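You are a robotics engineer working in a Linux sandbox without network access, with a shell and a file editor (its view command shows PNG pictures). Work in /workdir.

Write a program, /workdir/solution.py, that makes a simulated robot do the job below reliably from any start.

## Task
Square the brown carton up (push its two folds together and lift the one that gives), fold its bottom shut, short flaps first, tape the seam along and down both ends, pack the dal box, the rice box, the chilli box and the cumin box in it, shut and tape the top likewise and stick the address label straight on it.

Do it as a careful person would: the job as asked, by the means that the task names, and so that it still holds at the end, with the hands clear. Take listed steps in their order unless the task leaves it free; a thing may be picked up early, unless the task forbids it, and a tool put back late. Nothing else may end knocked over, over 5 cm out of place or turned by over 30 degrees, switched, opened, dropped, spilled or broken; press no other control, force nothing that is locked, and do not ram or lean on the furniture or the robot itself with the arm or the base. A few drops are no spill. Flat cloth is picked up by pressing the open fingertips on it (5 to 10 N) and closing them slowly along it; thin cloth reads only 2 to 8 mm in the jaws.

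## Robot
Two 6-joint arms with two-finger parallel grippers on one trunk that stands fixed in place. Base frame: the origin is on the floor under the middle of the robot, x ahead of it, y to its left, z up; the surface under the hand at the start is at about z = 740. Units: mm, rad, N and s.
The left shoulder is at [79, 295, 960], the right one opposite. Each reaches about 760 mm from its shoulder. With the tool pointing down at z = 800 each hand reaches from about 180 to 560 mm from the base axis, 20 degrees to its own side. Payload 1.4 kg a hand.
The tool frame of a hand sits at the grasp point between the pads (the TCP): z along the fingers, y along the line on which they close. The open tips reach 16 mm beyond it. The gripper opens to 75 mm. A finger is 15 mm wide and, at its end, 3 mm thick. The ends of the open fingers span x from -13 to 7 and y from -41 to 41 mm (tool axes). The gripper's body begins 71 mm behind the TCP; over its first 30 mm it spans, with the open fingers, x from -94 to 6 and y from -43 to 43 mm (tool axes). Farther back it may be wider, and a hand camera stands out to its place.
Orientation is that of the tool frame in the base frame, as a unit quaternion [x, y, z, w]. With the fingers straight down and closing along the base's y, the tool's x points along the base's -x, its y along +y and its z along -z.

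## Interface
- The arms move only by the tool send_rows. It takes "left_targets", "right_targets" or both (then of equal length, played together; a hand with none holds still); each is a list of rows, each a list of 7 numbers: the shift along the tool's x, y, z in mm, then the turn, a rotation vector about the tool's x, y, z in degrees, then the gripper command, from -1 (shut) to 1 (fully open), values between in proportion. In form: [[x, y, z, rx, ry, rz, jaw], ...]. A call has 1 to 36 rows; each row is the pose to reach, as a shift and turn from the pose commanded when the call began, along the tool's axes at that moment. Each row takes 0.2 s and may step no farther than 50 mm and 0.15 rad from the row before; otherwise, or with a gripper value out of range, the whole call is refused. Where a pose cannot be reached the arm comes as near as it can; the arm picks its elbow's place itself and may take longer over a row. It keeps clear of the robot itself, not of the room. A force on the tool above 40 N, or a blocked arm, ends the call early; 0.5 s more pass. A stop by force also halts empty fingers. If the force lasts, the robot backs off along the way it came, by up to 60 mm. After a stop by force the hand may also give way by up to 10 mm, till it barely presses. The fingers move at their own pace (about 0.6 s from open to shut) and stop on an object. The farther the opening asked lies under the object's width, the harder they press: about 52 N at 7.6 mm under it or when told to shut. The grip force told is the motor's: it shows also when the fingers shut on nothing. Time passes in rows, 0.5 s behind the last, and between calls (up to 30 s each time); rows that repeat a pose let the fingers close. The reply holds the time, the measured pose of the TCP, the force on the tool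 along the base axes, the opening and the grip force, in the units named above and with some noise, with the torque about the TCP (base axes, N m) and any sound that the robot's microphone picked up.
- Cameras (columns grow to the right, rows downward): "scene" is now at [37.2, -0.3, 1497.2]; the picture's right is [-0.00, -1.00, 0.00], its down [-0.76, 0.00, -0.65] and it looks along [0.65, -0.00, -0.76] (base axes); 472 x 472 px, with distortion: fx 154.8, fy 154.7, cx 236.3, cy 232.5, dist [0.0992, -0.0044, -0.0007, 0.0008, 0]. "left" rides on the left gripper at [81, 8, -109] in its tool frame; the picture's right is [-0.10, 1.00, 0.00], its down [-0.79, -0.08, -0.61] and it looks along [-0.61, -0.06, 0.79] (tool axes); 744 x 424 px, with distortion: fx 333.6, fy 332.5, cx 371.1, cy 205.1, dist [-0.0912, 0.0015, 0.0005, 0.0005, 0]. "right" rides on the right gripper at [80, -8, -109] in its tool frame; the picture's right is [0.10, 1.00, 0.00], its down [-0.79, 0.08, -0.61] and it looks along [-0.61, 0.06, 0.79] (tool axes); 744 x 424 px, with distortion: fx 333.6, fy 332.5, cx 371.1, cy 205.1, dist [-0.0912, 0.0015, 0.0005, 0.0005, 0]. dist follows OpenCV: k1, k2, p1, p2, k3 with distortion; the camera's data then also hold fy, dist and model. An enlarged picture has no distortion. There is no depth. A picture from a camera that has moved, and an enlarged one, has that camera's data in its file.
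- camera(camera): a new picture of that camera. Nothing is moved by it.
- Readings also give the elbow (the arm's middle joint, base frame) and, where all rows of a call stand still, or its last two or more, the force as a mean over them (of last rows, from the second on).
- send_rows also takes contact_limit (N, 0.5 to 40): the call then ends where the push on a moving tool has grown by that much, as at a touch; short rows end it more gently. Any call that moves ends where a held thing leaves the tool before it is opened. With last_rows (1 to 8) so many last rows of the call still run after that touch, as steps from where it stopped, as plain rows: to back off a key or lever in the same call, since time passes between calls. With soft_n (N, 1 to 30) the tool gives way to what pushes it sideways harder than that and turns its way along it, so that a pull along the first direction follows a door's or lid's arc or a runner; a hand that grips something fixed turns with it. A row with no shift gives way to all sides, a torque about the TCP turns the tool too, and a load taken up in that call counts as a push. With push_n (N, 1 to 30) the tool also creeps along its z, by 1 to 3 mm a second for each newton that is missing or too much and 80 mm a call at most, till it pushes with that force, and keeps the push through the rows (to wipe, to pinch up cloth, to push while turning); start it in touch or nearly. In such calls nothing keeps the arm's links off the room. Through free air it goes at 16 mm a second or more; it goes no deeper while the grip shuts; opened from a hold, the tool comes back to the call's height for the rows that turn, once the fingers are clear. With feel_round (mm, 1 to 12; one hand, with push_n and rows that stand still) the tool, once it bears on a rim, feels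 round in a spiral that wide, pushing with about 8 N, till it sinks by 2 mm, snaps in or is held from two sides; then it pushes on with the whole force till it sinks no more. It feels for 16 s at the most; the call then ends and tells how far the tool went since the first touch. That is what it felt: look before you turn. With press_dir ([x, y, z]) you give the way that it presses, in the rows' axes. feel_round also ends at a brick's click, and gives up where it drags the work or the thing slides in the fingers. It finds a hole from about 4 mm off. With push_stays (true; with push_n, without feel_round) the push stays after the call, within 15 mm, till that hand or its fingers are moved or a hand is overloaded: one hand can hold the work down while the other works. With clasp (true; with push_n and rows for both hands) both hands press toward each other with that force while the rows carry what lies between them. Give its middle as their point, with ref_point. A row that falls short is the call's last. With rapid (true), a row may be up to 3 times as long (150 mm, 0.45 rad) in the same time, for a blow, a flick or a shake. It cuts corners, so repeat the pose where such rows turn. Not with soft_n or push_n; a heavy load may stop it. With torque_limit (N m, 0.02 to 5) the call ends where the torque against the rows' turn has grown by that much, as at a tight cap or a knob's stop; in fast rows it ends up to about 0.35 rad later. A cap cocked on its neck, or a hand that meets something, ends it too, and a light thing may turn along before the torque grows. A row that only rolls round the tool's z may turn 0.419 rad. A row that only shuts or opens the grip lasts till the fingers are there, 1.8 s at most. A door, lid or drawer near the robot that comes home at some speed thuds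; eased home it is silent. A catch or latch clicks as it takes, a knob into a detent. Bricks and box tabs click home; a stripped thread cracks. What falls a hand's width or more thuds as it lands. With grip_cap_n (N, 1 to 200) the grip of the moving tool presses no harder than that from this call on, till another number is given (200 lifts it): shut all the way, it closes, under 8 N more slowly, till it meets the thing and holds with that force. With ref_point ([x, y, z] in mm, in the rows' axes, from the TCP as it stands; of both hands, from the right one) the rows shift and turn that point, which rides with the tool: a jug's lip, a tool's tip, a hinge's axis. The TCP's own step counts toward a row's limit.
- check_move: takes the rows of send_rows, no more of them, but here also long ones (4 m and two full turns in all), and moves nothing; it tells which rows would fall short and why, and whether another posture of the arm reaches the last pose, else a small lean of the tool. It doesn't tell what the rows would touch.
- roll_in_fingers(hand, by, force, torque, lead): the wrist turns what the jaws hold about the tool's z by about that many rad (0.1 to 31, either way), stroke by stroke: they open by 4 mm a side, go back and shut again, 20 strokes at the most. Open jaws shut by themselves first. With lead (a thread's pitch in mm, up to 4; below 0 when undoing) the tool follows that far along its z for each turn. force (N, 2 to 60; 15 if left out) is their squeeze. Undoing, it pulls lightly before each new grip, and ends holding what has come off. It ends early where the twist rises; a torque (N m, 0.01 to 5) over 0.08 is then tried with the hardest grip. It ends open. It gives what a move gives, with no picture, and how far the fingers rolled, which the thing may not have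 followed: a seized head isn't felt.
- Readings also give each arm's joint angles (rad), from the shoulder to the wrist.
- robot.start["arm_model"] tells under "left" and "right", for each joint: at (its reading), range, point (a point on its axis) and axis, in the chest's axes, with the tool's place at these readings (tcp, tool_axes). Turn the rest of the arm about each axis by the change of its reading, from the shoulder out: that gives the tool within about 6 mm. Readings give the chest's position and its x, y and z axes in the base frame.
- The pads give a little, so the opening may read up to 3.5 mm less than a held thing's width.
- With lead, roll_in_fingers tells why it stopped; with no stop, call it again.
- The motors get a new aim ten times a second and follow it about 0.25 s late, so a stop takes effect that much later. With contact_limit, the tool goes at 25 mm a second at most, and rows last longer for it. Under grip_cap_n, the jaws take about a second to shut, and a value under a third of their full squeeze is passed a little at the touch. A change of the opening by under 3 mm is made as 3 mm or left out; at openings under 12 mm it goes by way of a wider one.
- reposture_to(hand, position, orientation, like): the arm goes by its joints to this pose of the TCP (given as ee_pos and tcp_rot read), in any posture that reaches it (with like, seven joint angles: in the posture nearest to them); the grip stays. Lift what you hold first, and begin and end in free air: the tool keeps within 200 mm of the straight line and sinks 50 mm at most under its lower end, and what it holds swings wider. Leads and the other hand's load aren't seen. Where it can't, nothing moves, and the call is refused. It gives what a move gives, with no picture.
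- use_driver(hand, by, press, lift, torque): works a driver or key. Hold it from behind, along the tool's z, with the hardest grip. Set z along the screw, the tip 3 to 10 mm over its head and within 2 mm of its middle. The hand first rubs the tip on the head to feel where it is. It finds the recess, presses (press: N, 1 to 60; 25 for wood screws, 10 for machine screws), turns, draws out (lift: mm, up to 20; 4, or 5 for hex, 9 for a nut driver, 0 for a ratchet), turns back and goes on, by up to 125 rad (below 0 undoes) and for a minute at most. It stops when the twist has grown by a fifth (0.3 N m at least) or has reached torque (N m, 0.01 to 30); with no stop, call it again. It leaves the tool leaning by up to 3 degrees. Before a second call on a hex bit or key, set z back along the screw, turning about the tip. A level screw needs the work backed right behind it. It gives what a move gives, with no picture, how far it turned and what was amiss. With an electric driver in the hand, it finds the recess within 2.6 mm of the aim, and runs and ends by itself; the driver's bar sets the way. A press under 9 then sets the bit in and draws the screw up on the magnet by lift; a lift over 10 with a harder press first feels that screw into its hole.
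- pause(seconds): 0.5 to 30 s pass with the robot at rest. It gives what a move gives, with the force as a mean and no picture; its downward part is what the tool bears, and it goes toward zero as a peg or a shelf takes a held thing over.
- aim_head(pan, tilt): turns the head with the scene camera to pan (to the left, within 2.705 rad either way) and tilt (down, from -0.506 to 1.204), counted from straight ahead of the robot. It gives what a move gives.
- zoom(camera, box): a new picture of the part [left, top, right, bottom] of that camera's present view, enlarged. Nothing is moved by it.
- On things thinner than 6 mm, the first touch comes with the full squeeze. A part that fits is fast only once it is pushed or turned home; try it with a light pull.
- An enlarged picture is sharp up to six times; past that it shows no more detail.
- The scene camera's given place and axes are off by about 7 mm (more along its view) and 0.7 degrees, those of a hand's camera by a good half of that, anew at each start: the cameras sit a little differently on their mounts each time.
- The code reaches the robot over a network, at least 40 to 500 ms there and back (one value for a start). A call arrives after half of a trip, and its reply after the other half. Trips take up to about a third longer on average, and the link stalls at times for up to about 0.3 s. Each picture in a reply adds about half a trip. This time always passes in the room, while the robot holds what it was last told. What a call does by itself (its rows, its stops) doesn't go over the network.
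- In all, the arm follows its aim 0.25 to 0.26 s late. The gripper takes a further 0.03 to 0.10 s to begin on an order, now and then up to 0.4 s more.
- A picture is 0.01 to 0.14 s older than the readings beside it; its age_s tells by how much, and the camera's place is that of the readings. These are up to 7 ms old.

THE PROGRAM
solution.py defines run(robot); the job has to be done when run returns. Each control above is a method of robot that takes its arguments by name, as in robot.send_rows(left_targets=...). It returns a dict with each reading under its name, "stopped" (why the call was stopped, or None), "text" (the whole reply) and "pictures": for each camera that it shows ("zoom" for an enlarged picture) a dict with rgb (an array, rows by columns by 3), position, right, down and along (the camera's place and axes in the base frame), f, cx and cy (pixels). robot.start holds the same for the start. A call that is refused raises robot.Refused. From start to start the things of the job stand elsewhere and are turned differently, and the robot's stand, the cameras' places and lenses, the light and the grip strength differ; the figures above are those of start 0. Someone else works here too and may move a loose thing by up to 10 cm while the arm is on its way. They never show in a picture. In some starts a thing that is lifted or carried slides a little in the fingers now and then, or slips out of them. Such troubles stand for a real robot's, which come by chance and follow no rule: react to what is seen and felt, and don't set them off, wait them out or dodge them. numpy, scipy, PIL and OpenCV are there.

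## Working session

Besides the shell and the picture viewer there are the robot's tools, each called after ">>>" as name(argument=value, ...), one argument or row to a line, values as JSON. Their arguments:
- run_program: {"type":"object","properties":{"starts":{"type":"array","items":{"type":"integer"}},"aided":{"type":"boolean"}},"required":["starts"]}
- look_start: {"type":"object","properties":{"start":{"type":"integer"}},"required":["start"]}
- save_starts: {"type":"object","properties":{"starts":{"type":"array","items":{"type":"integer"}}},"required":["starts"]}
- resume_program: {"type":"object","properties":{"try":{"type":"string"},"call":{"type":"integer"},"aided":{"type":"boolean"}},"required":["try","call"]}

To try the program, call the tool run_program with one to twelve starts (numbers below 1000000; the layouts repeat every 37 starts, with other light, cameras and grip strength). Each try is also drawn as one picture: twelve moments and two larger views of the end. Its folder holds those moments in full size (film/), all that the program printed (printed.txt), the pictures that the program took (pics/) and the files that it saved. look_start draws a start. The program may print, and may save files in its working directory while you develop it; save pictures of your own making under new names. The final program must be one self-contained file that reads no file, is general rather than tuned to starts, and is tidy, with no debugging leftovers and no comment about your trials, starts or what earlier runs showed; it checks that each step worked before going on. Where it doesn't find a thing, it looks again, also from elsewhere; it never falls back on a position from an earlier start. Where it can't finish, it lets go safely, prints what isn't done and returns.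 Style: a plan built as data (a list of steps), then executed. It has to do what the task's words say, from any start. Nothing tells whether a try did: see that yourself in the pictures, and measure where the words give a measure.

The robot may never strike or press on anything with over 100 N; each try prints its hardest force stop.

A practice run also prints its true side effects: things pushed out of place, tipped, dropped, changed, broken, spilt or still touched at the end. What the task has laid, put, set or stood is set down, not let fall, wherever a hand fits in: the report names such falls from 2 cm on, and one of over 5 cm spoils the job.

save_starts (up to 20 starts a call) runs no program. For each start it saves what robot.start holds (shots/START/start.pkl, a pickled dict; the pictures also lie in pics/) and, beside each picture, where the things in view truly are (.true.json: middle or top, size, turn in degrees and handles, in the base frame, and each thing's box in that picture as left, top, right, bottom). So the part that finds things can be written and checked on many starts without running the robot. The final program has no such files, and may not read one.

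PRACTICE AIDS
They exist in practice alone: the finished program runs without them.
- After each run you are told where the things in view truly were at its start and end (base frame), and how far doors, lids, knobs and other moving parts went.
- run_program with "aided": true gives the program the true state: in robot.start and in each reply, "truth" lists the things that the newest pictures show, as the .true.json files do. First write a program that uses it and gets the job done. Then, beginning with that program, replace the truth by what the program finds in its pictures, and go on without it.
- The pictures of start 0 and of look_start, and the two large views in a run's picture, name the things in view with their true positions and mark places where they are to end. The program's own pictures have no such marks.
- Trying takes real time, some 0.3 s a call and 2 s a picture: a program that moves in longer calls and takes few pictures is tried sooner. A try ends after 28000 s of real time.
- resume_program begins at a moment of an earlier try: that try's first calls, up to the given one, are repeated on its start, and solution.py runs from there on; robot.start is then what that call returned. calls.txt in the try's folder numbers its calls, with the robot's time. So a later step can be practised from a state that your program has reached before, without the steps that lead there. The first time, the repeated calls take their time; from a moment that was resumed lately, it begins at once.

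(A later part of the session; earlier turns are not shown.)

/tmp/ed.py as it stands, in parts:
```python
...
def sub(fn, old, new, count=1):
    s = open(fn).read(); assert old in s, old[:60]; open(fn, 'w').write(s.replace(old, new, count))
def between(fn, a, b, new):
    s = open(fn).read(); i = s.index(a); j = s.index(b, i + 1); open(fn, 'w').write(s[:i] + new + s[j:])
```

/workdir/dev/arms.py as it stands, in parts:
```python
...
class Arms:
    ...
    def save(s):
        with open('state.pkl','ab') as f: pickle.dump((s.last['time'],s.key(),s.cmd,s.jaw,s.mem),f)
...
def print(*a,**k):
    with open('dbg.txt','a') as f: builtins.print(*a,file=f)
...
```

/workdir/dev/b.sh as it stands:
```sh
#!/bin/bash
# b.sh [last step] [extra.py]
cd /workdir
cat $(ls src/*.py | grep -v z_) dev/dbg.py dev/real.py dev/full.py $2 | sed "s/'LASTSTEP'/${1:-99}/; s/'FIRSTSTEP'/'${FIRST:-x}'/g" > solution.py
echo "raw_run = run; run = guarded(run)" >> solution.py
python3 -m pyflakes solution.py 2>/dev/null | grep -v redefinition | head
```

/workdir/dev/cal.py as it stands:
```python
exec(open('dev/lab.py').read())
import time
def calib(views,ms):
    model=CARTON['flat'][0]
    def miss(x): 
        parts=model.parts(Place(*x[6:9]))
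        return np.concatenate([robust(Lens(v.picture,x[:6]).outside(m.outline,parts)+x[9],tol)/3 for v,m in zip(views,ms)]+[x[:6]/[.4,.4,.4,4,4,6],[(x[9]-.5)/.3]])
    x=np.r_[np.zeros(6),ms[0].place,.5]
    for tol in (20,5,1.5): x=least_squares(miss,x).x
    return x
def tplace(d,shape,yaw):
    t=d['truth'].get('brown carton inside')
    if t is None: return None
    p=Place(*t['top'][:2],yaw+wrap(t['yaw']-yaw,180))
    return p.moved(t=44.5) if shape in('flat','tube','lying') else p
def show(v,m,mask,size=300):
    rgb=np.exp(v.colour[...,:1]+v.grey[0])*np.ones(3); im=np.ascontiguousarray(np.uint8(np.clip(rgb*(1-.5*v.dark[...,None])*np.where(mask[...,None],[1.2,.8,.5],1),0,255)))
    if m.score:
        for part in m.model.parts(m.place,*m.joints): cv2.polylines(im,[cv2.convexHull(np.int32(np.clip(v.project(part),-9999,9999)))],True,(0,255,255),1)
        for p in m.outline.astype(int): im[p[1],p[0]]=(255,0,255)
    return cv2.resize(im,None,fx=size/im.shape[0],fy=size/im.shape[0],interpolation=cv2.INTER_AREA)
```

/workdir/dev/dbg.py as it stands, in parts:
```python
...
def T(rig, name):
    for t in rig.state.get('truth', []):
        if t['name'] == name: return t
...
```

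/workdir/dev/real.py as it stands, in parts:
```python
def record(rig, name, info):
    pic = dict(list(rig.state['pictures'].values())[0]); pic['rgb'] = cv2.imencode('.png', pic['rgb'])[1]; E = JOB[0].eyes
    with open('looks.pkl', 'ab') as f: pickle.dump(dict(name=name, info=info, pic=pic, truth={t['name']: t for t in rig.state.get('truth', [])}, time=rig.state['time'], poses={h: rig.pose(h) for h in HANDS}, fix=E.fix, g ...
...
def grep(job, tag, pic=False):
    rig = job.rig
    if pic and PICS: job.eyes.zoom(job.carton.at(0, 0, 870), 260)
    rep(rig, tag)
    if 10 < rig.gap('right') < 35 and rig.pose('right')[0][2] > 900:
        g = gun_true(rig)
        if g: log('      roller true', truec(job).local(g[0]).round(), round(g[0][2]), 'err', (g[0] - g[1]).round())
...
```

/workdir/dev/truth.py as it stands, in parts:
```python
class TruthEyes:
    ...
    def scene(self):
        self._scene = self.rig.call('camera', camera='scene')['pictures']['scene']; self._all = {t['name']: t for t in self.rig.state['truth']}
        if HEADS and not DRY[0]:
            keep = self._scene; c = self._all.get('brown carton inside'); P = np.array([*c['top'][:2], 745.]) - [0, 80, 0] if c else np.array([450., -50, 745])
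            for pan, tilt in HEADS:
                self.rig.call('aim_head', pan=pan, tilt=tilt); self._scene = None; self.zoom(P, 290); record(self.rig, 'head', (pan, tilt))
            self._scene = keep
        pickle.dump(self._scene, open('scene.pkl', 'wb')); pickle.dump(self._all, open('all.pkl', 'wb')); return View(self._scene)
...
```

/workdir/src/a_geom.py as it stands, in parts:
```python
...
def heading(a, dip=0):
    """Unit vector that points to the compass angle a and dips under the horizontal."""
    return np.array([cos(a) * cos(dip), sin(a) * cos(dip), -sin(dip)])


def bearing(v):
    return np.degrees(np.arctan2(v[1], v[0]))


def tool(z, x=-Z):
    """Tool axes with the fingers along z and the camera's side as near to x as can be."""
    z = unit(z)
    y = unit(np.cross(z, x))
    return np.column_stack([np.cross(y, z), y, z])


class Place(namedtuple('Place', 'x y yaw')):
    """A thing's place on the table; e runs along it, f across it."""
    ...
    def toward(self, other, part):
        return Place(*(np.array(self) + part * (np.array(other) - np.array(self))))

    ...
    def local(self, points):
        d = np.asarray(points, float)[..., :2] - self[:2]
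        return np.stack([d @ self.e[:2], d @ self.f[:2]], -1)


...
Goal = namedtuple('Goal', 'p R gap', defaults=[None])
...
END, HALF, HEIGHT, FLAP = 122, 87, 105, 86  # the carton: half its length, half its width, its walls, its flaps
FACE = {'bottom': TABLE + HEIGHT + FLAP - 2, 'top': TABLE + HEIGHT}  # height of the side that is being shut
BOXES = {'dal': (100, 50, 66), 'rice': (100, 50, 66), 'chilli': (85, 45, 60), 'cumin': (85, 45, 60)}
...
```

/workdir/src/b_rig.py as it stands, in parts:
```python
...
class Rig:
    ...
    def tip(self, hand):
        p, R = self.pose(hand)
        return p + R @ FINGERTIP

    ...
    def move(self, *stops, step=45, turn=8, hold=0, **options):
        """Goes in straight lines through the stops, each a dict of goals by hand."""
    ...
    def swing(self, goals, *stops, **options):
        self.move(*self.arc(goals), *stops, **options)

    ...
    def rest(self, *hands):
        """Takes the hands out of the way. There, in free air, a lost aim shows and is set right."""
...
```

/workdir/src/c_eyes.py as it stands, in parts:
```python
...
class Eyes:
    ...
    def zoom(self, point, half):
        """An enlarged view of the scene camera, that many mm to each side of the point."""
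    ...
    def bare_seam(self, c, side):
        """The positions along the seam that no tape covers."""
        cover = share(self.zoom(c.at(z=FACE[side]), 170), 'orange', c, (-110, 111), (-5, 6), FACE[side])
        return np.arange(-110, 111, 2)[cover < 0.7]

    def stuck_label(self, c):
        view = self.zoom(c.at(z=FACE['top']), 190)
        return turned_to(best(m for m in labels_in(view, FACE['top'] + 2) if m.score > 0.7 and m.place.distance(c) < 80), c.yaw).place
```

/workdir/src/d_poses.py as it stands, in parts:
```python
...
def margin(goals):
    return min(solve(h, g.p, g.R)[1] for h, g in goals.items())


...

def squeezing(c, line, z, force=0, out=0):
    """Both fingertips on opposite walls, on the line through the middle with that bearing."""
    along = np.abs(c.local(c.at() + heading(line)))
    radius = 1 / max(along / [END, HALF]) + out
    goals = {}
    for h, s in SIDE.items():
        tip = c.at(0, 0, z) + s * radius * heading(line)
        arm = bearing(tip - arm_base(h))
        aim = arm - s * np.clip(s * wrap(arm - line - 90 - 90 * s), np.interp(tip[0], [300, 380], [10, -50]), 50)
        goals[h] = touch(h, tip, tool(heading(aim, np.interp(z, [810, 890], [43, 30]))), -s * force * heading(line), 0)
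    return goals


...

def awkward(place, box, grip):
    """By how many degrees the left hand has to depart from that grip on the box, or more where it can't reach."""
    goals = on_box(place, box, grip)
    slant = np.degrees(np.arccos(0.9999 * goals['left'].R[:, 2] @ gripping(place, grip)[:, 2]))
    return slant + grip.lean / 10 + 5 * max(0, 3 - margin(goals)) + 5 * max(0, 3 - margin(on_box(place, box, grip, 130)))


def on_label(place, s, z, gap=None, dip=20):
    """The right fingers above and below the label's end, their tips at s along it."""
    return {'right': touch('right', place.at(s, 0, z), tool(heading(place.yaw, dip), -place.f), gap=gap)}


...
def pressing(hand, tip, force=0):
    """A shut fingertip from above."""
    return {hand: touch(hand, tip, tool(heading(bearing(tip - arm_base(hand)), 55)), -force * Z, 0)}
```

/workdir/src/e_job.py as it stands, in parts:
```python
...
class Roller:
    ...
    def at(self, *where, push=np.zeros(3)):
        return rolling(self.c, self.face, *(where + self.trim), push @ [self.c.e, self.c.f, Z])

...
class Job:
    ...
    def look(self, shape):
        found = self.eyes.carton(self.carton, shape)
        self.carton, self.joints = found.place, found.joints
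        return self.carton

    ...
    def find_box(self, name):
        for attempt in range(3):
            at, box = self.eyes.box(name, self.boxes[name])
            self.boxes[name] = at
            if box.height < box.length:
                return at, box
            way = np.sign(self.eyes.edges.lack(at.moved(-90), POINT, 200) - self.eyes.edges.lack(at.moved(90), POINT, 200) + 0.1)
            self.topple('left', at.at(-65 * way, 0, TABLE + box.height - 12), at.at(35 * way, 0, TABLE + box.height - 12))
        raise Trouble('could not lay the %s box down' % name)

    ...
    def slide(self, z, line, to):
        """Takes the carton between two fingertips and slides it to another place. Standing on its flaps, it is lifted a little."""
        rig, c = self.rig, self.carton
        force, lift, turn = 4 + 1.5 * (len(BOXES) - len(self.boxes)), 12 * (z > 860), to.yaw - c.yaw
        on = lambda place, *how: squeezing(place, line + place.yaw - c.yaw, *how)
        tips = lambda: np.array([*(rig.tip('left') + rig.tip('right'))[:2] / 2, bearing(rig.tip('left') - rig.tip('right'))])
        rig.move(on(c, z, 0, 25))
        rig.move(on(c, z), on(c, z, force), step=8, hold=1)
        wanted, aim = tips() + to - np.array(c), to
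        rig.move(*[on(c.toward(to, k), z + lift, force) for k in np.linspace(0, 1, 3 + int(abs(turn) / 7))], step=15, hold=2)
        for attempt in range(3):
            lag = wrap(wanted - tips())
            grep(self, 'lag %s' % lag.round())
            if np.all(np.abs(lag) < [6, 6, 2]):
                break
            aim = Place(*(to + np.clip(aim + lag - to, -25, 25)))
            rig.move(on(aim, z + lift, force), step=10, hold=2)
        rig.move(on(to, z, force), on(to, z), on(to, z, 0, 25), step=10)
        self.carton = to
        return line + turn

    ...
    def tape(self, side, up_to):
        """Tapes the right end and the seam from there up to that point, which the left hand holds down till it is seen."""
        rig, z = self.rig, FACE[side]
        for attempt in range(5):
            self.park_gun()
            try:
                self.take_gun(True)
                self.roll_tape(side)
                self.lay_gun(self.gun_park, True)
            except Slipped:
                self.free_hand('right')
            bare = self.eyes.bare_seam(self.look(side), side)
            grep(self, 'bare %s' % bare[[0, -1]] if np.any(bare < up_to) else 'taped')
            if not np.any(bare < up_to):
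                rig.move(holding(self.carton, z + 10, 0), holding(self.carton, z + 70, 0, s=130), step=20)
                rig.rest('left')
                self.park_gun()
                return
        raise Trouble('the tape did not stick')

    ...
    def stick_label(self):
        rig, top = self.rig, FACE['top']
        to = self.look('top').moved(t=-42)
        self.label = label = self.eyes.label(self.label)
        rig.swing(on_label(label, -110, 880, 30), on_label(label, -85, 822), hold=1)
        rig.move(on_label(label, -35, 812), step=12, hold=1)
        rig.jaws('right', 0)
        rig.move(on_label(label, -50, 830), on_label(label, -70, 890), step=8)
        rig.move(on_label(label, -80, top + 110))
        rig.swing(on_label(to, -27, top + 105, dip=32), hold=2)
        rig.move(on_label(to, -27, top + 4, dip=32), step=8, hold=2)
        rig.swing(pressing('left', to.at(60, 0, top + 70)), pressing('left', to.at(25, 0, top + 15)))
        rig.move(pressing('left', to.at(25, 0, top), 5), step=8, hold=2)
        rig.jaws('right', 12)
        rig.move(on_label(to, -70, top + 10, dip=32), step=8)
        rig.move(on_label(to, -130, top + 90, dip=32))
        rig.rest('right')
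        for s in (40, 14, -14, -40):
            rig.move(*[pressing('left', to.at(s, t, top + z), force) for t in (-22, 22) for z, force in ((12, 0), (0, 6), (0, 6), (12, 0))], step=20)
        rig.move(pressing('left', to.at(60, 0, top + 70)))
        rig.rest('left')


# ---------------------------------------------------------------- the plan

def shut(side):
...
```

View /workdir/v/a.png

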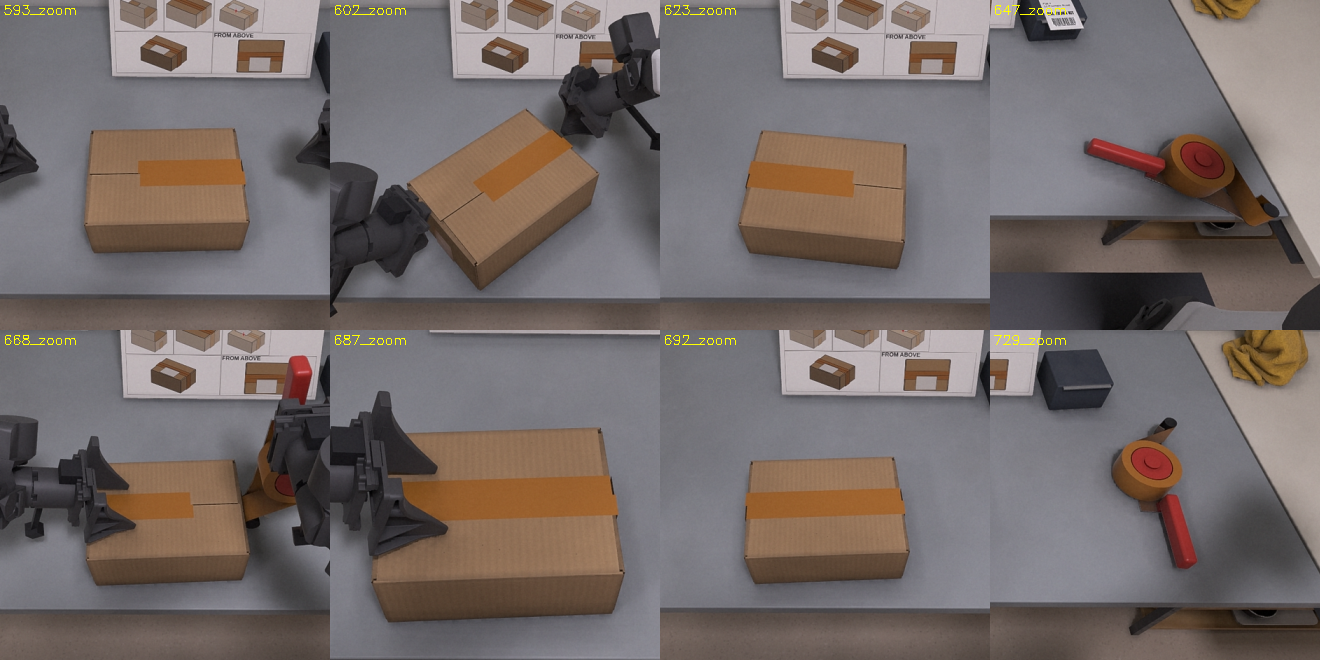

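```bash
cd /workdir && python3 -c "
from PIL import Image
import glob
a=Image.open(sorted(glob.glob('runs/085_start9/pics/*scene.png'))[-1]).crop((170,140,300,290)).resize((520,600),Image.LANCZOS)
b=Image.open('runs/082_start9/pics/523_zoom.png').crop((150,0,472,140)).resize((805,350),Image.LANCZOS)
im=Image.new('RGB',(1325,600)); im.paste(a,(0,0)); im.paste(b,(520,0)); im.save('v/a.png')"; ls start0/pics
```

```text
000_left.json
000_left.png
000_right.json
000_right.png
000_scene.json
000_scene.png
```

View /workdir/v/a.png

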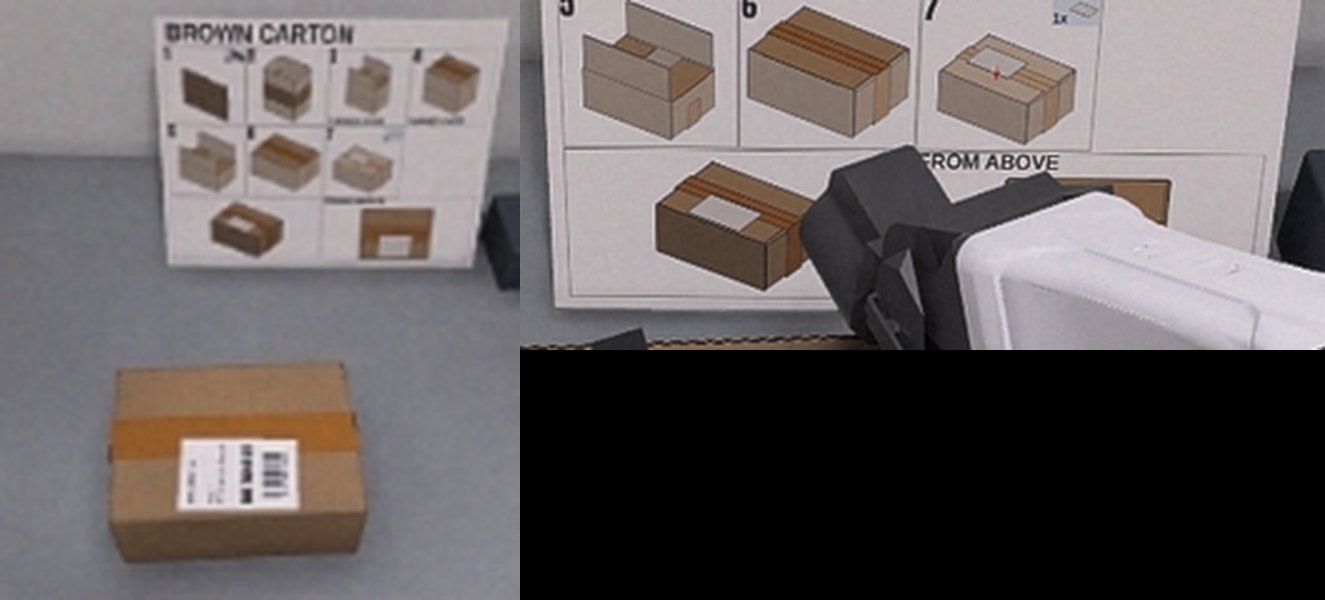

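```bash
cd /workdir && cat src/ba_view.py | sed -n '/^COLOURS\|^class View/,/def match/p' | head -70; grep -n "^def tool" -A8 src/a_geom.py; grep -n "^FACE\|^END\|^TABLE\|^LABEL\|^BOXES\|^FINGERTIP" src/*.py
```

```text
COLOURS = {'brown': (3, 11, 0.38), 'orange': (6, 8, 0.85), 'yellow': (26, 13, 0.55),  # hue, its latitude, least saturation
           'red': (-28, 17, 0.5), 'blue': (186, 28, 0.33), 'green': (102, 32, 0.2)}


def tint(rgb):
    """Log brightness, redness against blue and greenness; only the first changes in a shadow."""
    r, g, b = np.moveaxis(np.log(np.float32(rgb) + 4), -1, 0)
    return np.stack([(r + g + b) / 3, r - b, g - (r + b) / 2], -1)


def hull(mask):
    out = np.zeros(mask.shape, np.uint8)
    if mask.any():
        cv2.fillConvexPoly(out, cv2.convexHull(cv2.findNonZero(np.uint8(mask))), 1)
    return out > 0


class Lens:
    """The camera of a picture, with its seat corrected by a turn and a shift along its own axes."""

    def __init__(self, picture, fix):
        axes = np.column_stack([picture['right'], picture['down'], picture['along']])
        self.position = picture['position'] + axes @ fix[3:]
        self.axes = axes @ Rotation.from_rotvec(fix[:3], degrees=True).as_matrix()
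        self.f, self.centre = picture['f'], np.array([picture['cx'], picture['cy']])

    def project(self, points):
        d = (points - self.position) @ self.axes
        return self.f * d[..., :2] / np.maximum(d[..., 2:], 1) + self.centre

    def ground(self, pixel, z):
        ray = self.axes @ [*(pixel - self.centre), self.f]
        return self.position + ray * (z - self.position[2]) / min(ray[2], -1)

    def outside(self, pixels, parts):
        """How far the pixels lie outside the nearest outline of a model, which is a list of convex parts."""
        distances = []
        for part in parts:
            corners = self.project(part)
            corners = corners[cv2.convexHull(np.float32(corners), returnPoints=False)[:, 0]]
            normals = (np.roll(corners, -1, 0) - corners) @ [[0, -1], [1, 0]]
            normals /= np.linalg.norm(normals, axis=1, keepdims=True) + 1e-9
            distances.append((pixels @ normals.T - (corners * normals).sum(1)).max(1))
        return np.choose(np.argmin(np.abs(distances), 0), distances)


Match = namedtuple('Match', 'score place joints model outline')
NO_MATCH = Match(0, None, None, None, None)


def best(matches):
    return max([NO_MATCH, *matches], key=lambda match: match.score)


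class View(Lens):
    """A picture without distortion, with its colours taken against the table's grey."""

    def __init__(self, picture, fix=np.zeros(6), grey=None):
        super().__init__(picture, fix)
        self.picture, rgb = picture, np.ascontiguousarray(picture['rgb'])
        if 'dist' in picture:
            matrix = np.array([[self.f, 0, picture['cx']], [0, self.f, picture['cy']], [0, 0, 1]])
            rgb = cv2.undistort(rgb, matrix, np.array(picture['dist'], float))
        colour = tint(cv2.GaussianBlur(rgb, (0, 0), 0.8))
        self.grey = self.usual(colour) if grey is None else grey
        self.colour = colour - self.grey
        self.light, self.saturation = self.colour[..., 0], np.hypot(self.colour[..., 1], self.colour[..., 2])
        self.dark = (self.light < -0.75) & (self.saturation < 0.25)

    @staticmethod
49:def tool(z, x=-Z):
50-    """Tool axes with the fingers along z and the camera's side as near to x as can be."""
51-    z = unit(z)
52-    y = unit(np.cross(z, x))
53-    return np.column_stack([np.cross(y, z), y, z])
54-
55-
56-class Place(namedtuple('Place', 'x y yaw')):
57-    """A thing's place on the table; e runs along it, f across it."""
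src/a_geom.py:15:TABLE = 740.0
src/a_geom.py:93:FINGERTIP = np.array([-3.0, 0, 16])
src/a_geom.py:161:END, HALF, HEIGHT, FLAP = 122, 87, 105, 86  # the carton: half its length, half its width, its walls, its flaps
src/a_geom.py:162:FACE = {'bottom': TABLE + HEIGHT + FLAP - 2, 'top': TABLE + HEIGHT}  # height of the side that is being shut
src/a_geom.py:163:BOXES = {'dal': (100, 50, 66), 'rice': (100, 50, 66), 'chilli': (85, 45, 60), 'cumin': (85, 45, 60)}
```

```bash
cd /workdir && sed -n '/def mask/,/def blobs/p' src/ba_view.py; sed -n '/def usual/,/def mask/p' src/ba_view.py | head -12; cat > /tmp/e.py <<'EOF'
exec(open('dev/ed.py').read())
sub('src/d_poses.py', '''def squeezing(c, line, z, force=0, out=0):
    """Both fingertips on opposite walls, on the line through the middle with that bearing."""''',
'''def squeezing(c, line, z, force=0, out=0, twist=0, drag=0):
    """Both fingertips on opposite walls, on the line through the middle with that bearing. Twist and drag are further forces."""''')
sub('src/d_poses.py', "-s * force * heading(line), 0)\n", "s * (twist * heading(line + 90) - force * heading(line)) + drag, 0)\n")
sub('src/d_poses.py', "def awkward(", '''def facing_end(c, z, back=0):
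    """The right hand's camera at that height, with the carton's right end in view between the open fingers."""
    R = tool(heading(c.yaw, 48))
    return {'right': Goal(c.at(-END - 215 - back, 0, z + back) - R @ (80, -8, -109), R, 75)}


def awkward(''')
between('src/e_job.py', "        force, lift, turn = 4 + 1.5", "        for attempt in range(3):\n            lag", '''        packed, lift, turn = len(BOXES) - len(self.boxes), 12 * (z > 860), to.yaw - c.yaw
        force, way = 4 + 1.1 * packed, to.at() - c.at()
        friction = dict(twist=0.6 * packed * np.clip(turn / 8, -1, 1), drag=0.55 * packed * way / max(np.linalg.norm(way), 25))
        on = lambda place, *how, **more: squeezing(place, line + place.yaw - c.yaw, *how, **more)
        tips = lambda: np.array([*(rig.tip('left') + rig.tip('right'))[:2] / 2, bearing(rig.tip('left') - rig.tip('right'))])
        rig.move(on(c, z, 0, 25))
        rig.move(on(c, z), on(c, z, force), step=8, hold=1)
        wanted, aim = tips() + to - np.array(c), to
        rig.move(*[on(c.toward(to, k), z + lift, force, **friction) for k in np.linspace(0, 1, 3 + int(abs(turn) / 7))], step=15, hold=2)
''')
sub('src/e_job.py', "rig.move(on(aim, z + lift, force), step=10, hold=2)", "rig.move(on(aim, z + lift, force, **friction), step=10, hold=2)")
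sub('src/e_job.py', """            bare = self.eyes.bare_seam(self.look(side), side)
""", """            bare = self.eyes.bare_seam(self.look(side), side)
            self.eyes.taped_end(self.carton, side)
""")
sub('src/c_eyes.py', "    def stuck_label(", '''    def taped_end(self, c, side):
        """How far the tape reaches down the right end, as the right hand sees it."""
        z = FACE[side] - 10
        self.rig.swing(facing_end(c, z, 70), facing_end(c, z), hold=2)
        view = self.view('right')
        record(self.rig, 'end', (tuple(c), side))
        self.rig.move(facing_end(c, z, 70))
        self.rig.rest('right')

    def stuck_label(''')
sub('src/e_job.py', """        rig.swing(on_label(to, -27, top + 105, dip=32), hold=2)
""", """        rig.swing(on_label(to, -27, top + 105, dip=32), hold=2)
        self.eyes.zoom(to.at(z=top + 60), 170); record(rig, 'held label', tuple(to))
        rig.move(on_label(to, -27, top + 65, dip=32), step=8, hold=2)
        self.eyes.zoom(to.at(z=top + 30), 170); record(rig, 'held label', tuple(to))
""")
sub('src/e_job.py', """        rig.move(pressing('left', to.at(60, 0, top + 70)))
        rig.rest('left')
""", """        rig.move(pressing('left', to.at(60, 0, top + 70)))
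        rig.rest('left')
        c = self.look('top')
        stuck = self.eyes.stuck_label(c)
        grep(self, 'label %s %s true %s' % (stuck and c.local(stuck.at()).round(), stuck and round(stuck.yaw - c.yaw, 1), T(rig, 'address label')))
""")
EOF
python3 /tmp/e.py; python3 -c "
exec(open('dev/cal.py').read())
for c in (Place(447,21,93),Place(440,-20,88),Place(430,90,100)):
  print([round(margin(facing_end(c,FACE[s]-10,b))) for s in FACE for b in (0,70)], facing_end(c,835)['right'].p.round())
"; dev/b.sh
```

```text
    def mask(self, name):
        if name == 'white':
            return (self.light > 0.2) & (self.saturation < 0.25)
        hue, latitude, least = COLOURS[name]
        return (self.saturation > least) & (abs(wrap(bearing(self.colour.T[1:]).T - hue)) < latitude)

    def sample(self, image, points):
        """What an image that is in register with the picture shows at a grid of points."""
        return cv2.remap(np.float32(image), np.float32(self.project(points)), None, cv2.INTER_LINEAR)

    def draw(self, parts):
        image = np.zeros(self.dark.shape, np.uint8)
        for part in parts:
            cv2.fillConvexPoly(image, cv2.convexHull(np.int32(np.clip(self.project(part), -9999, 9999) * 8)), 1, shift=3)
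        return image > 0

    def blobs(self, mask, join, thin=0):
    def usual(colour):
        colour = colour.reshape(-1, 3)
        return np.median(colour[(np.hypot(colour[:, 1], colour[:, 2]) < 0.3) & (colour[:, 0] > 4.3)], 0)

    def mask(self, name):
[30, 5, 31, 18] [ 450. -184.  808.]
[30, 6, 30, 15] [ 425. -224.  808.]
[29, 4, 35, 22] [ 458. -113.  808.]
```

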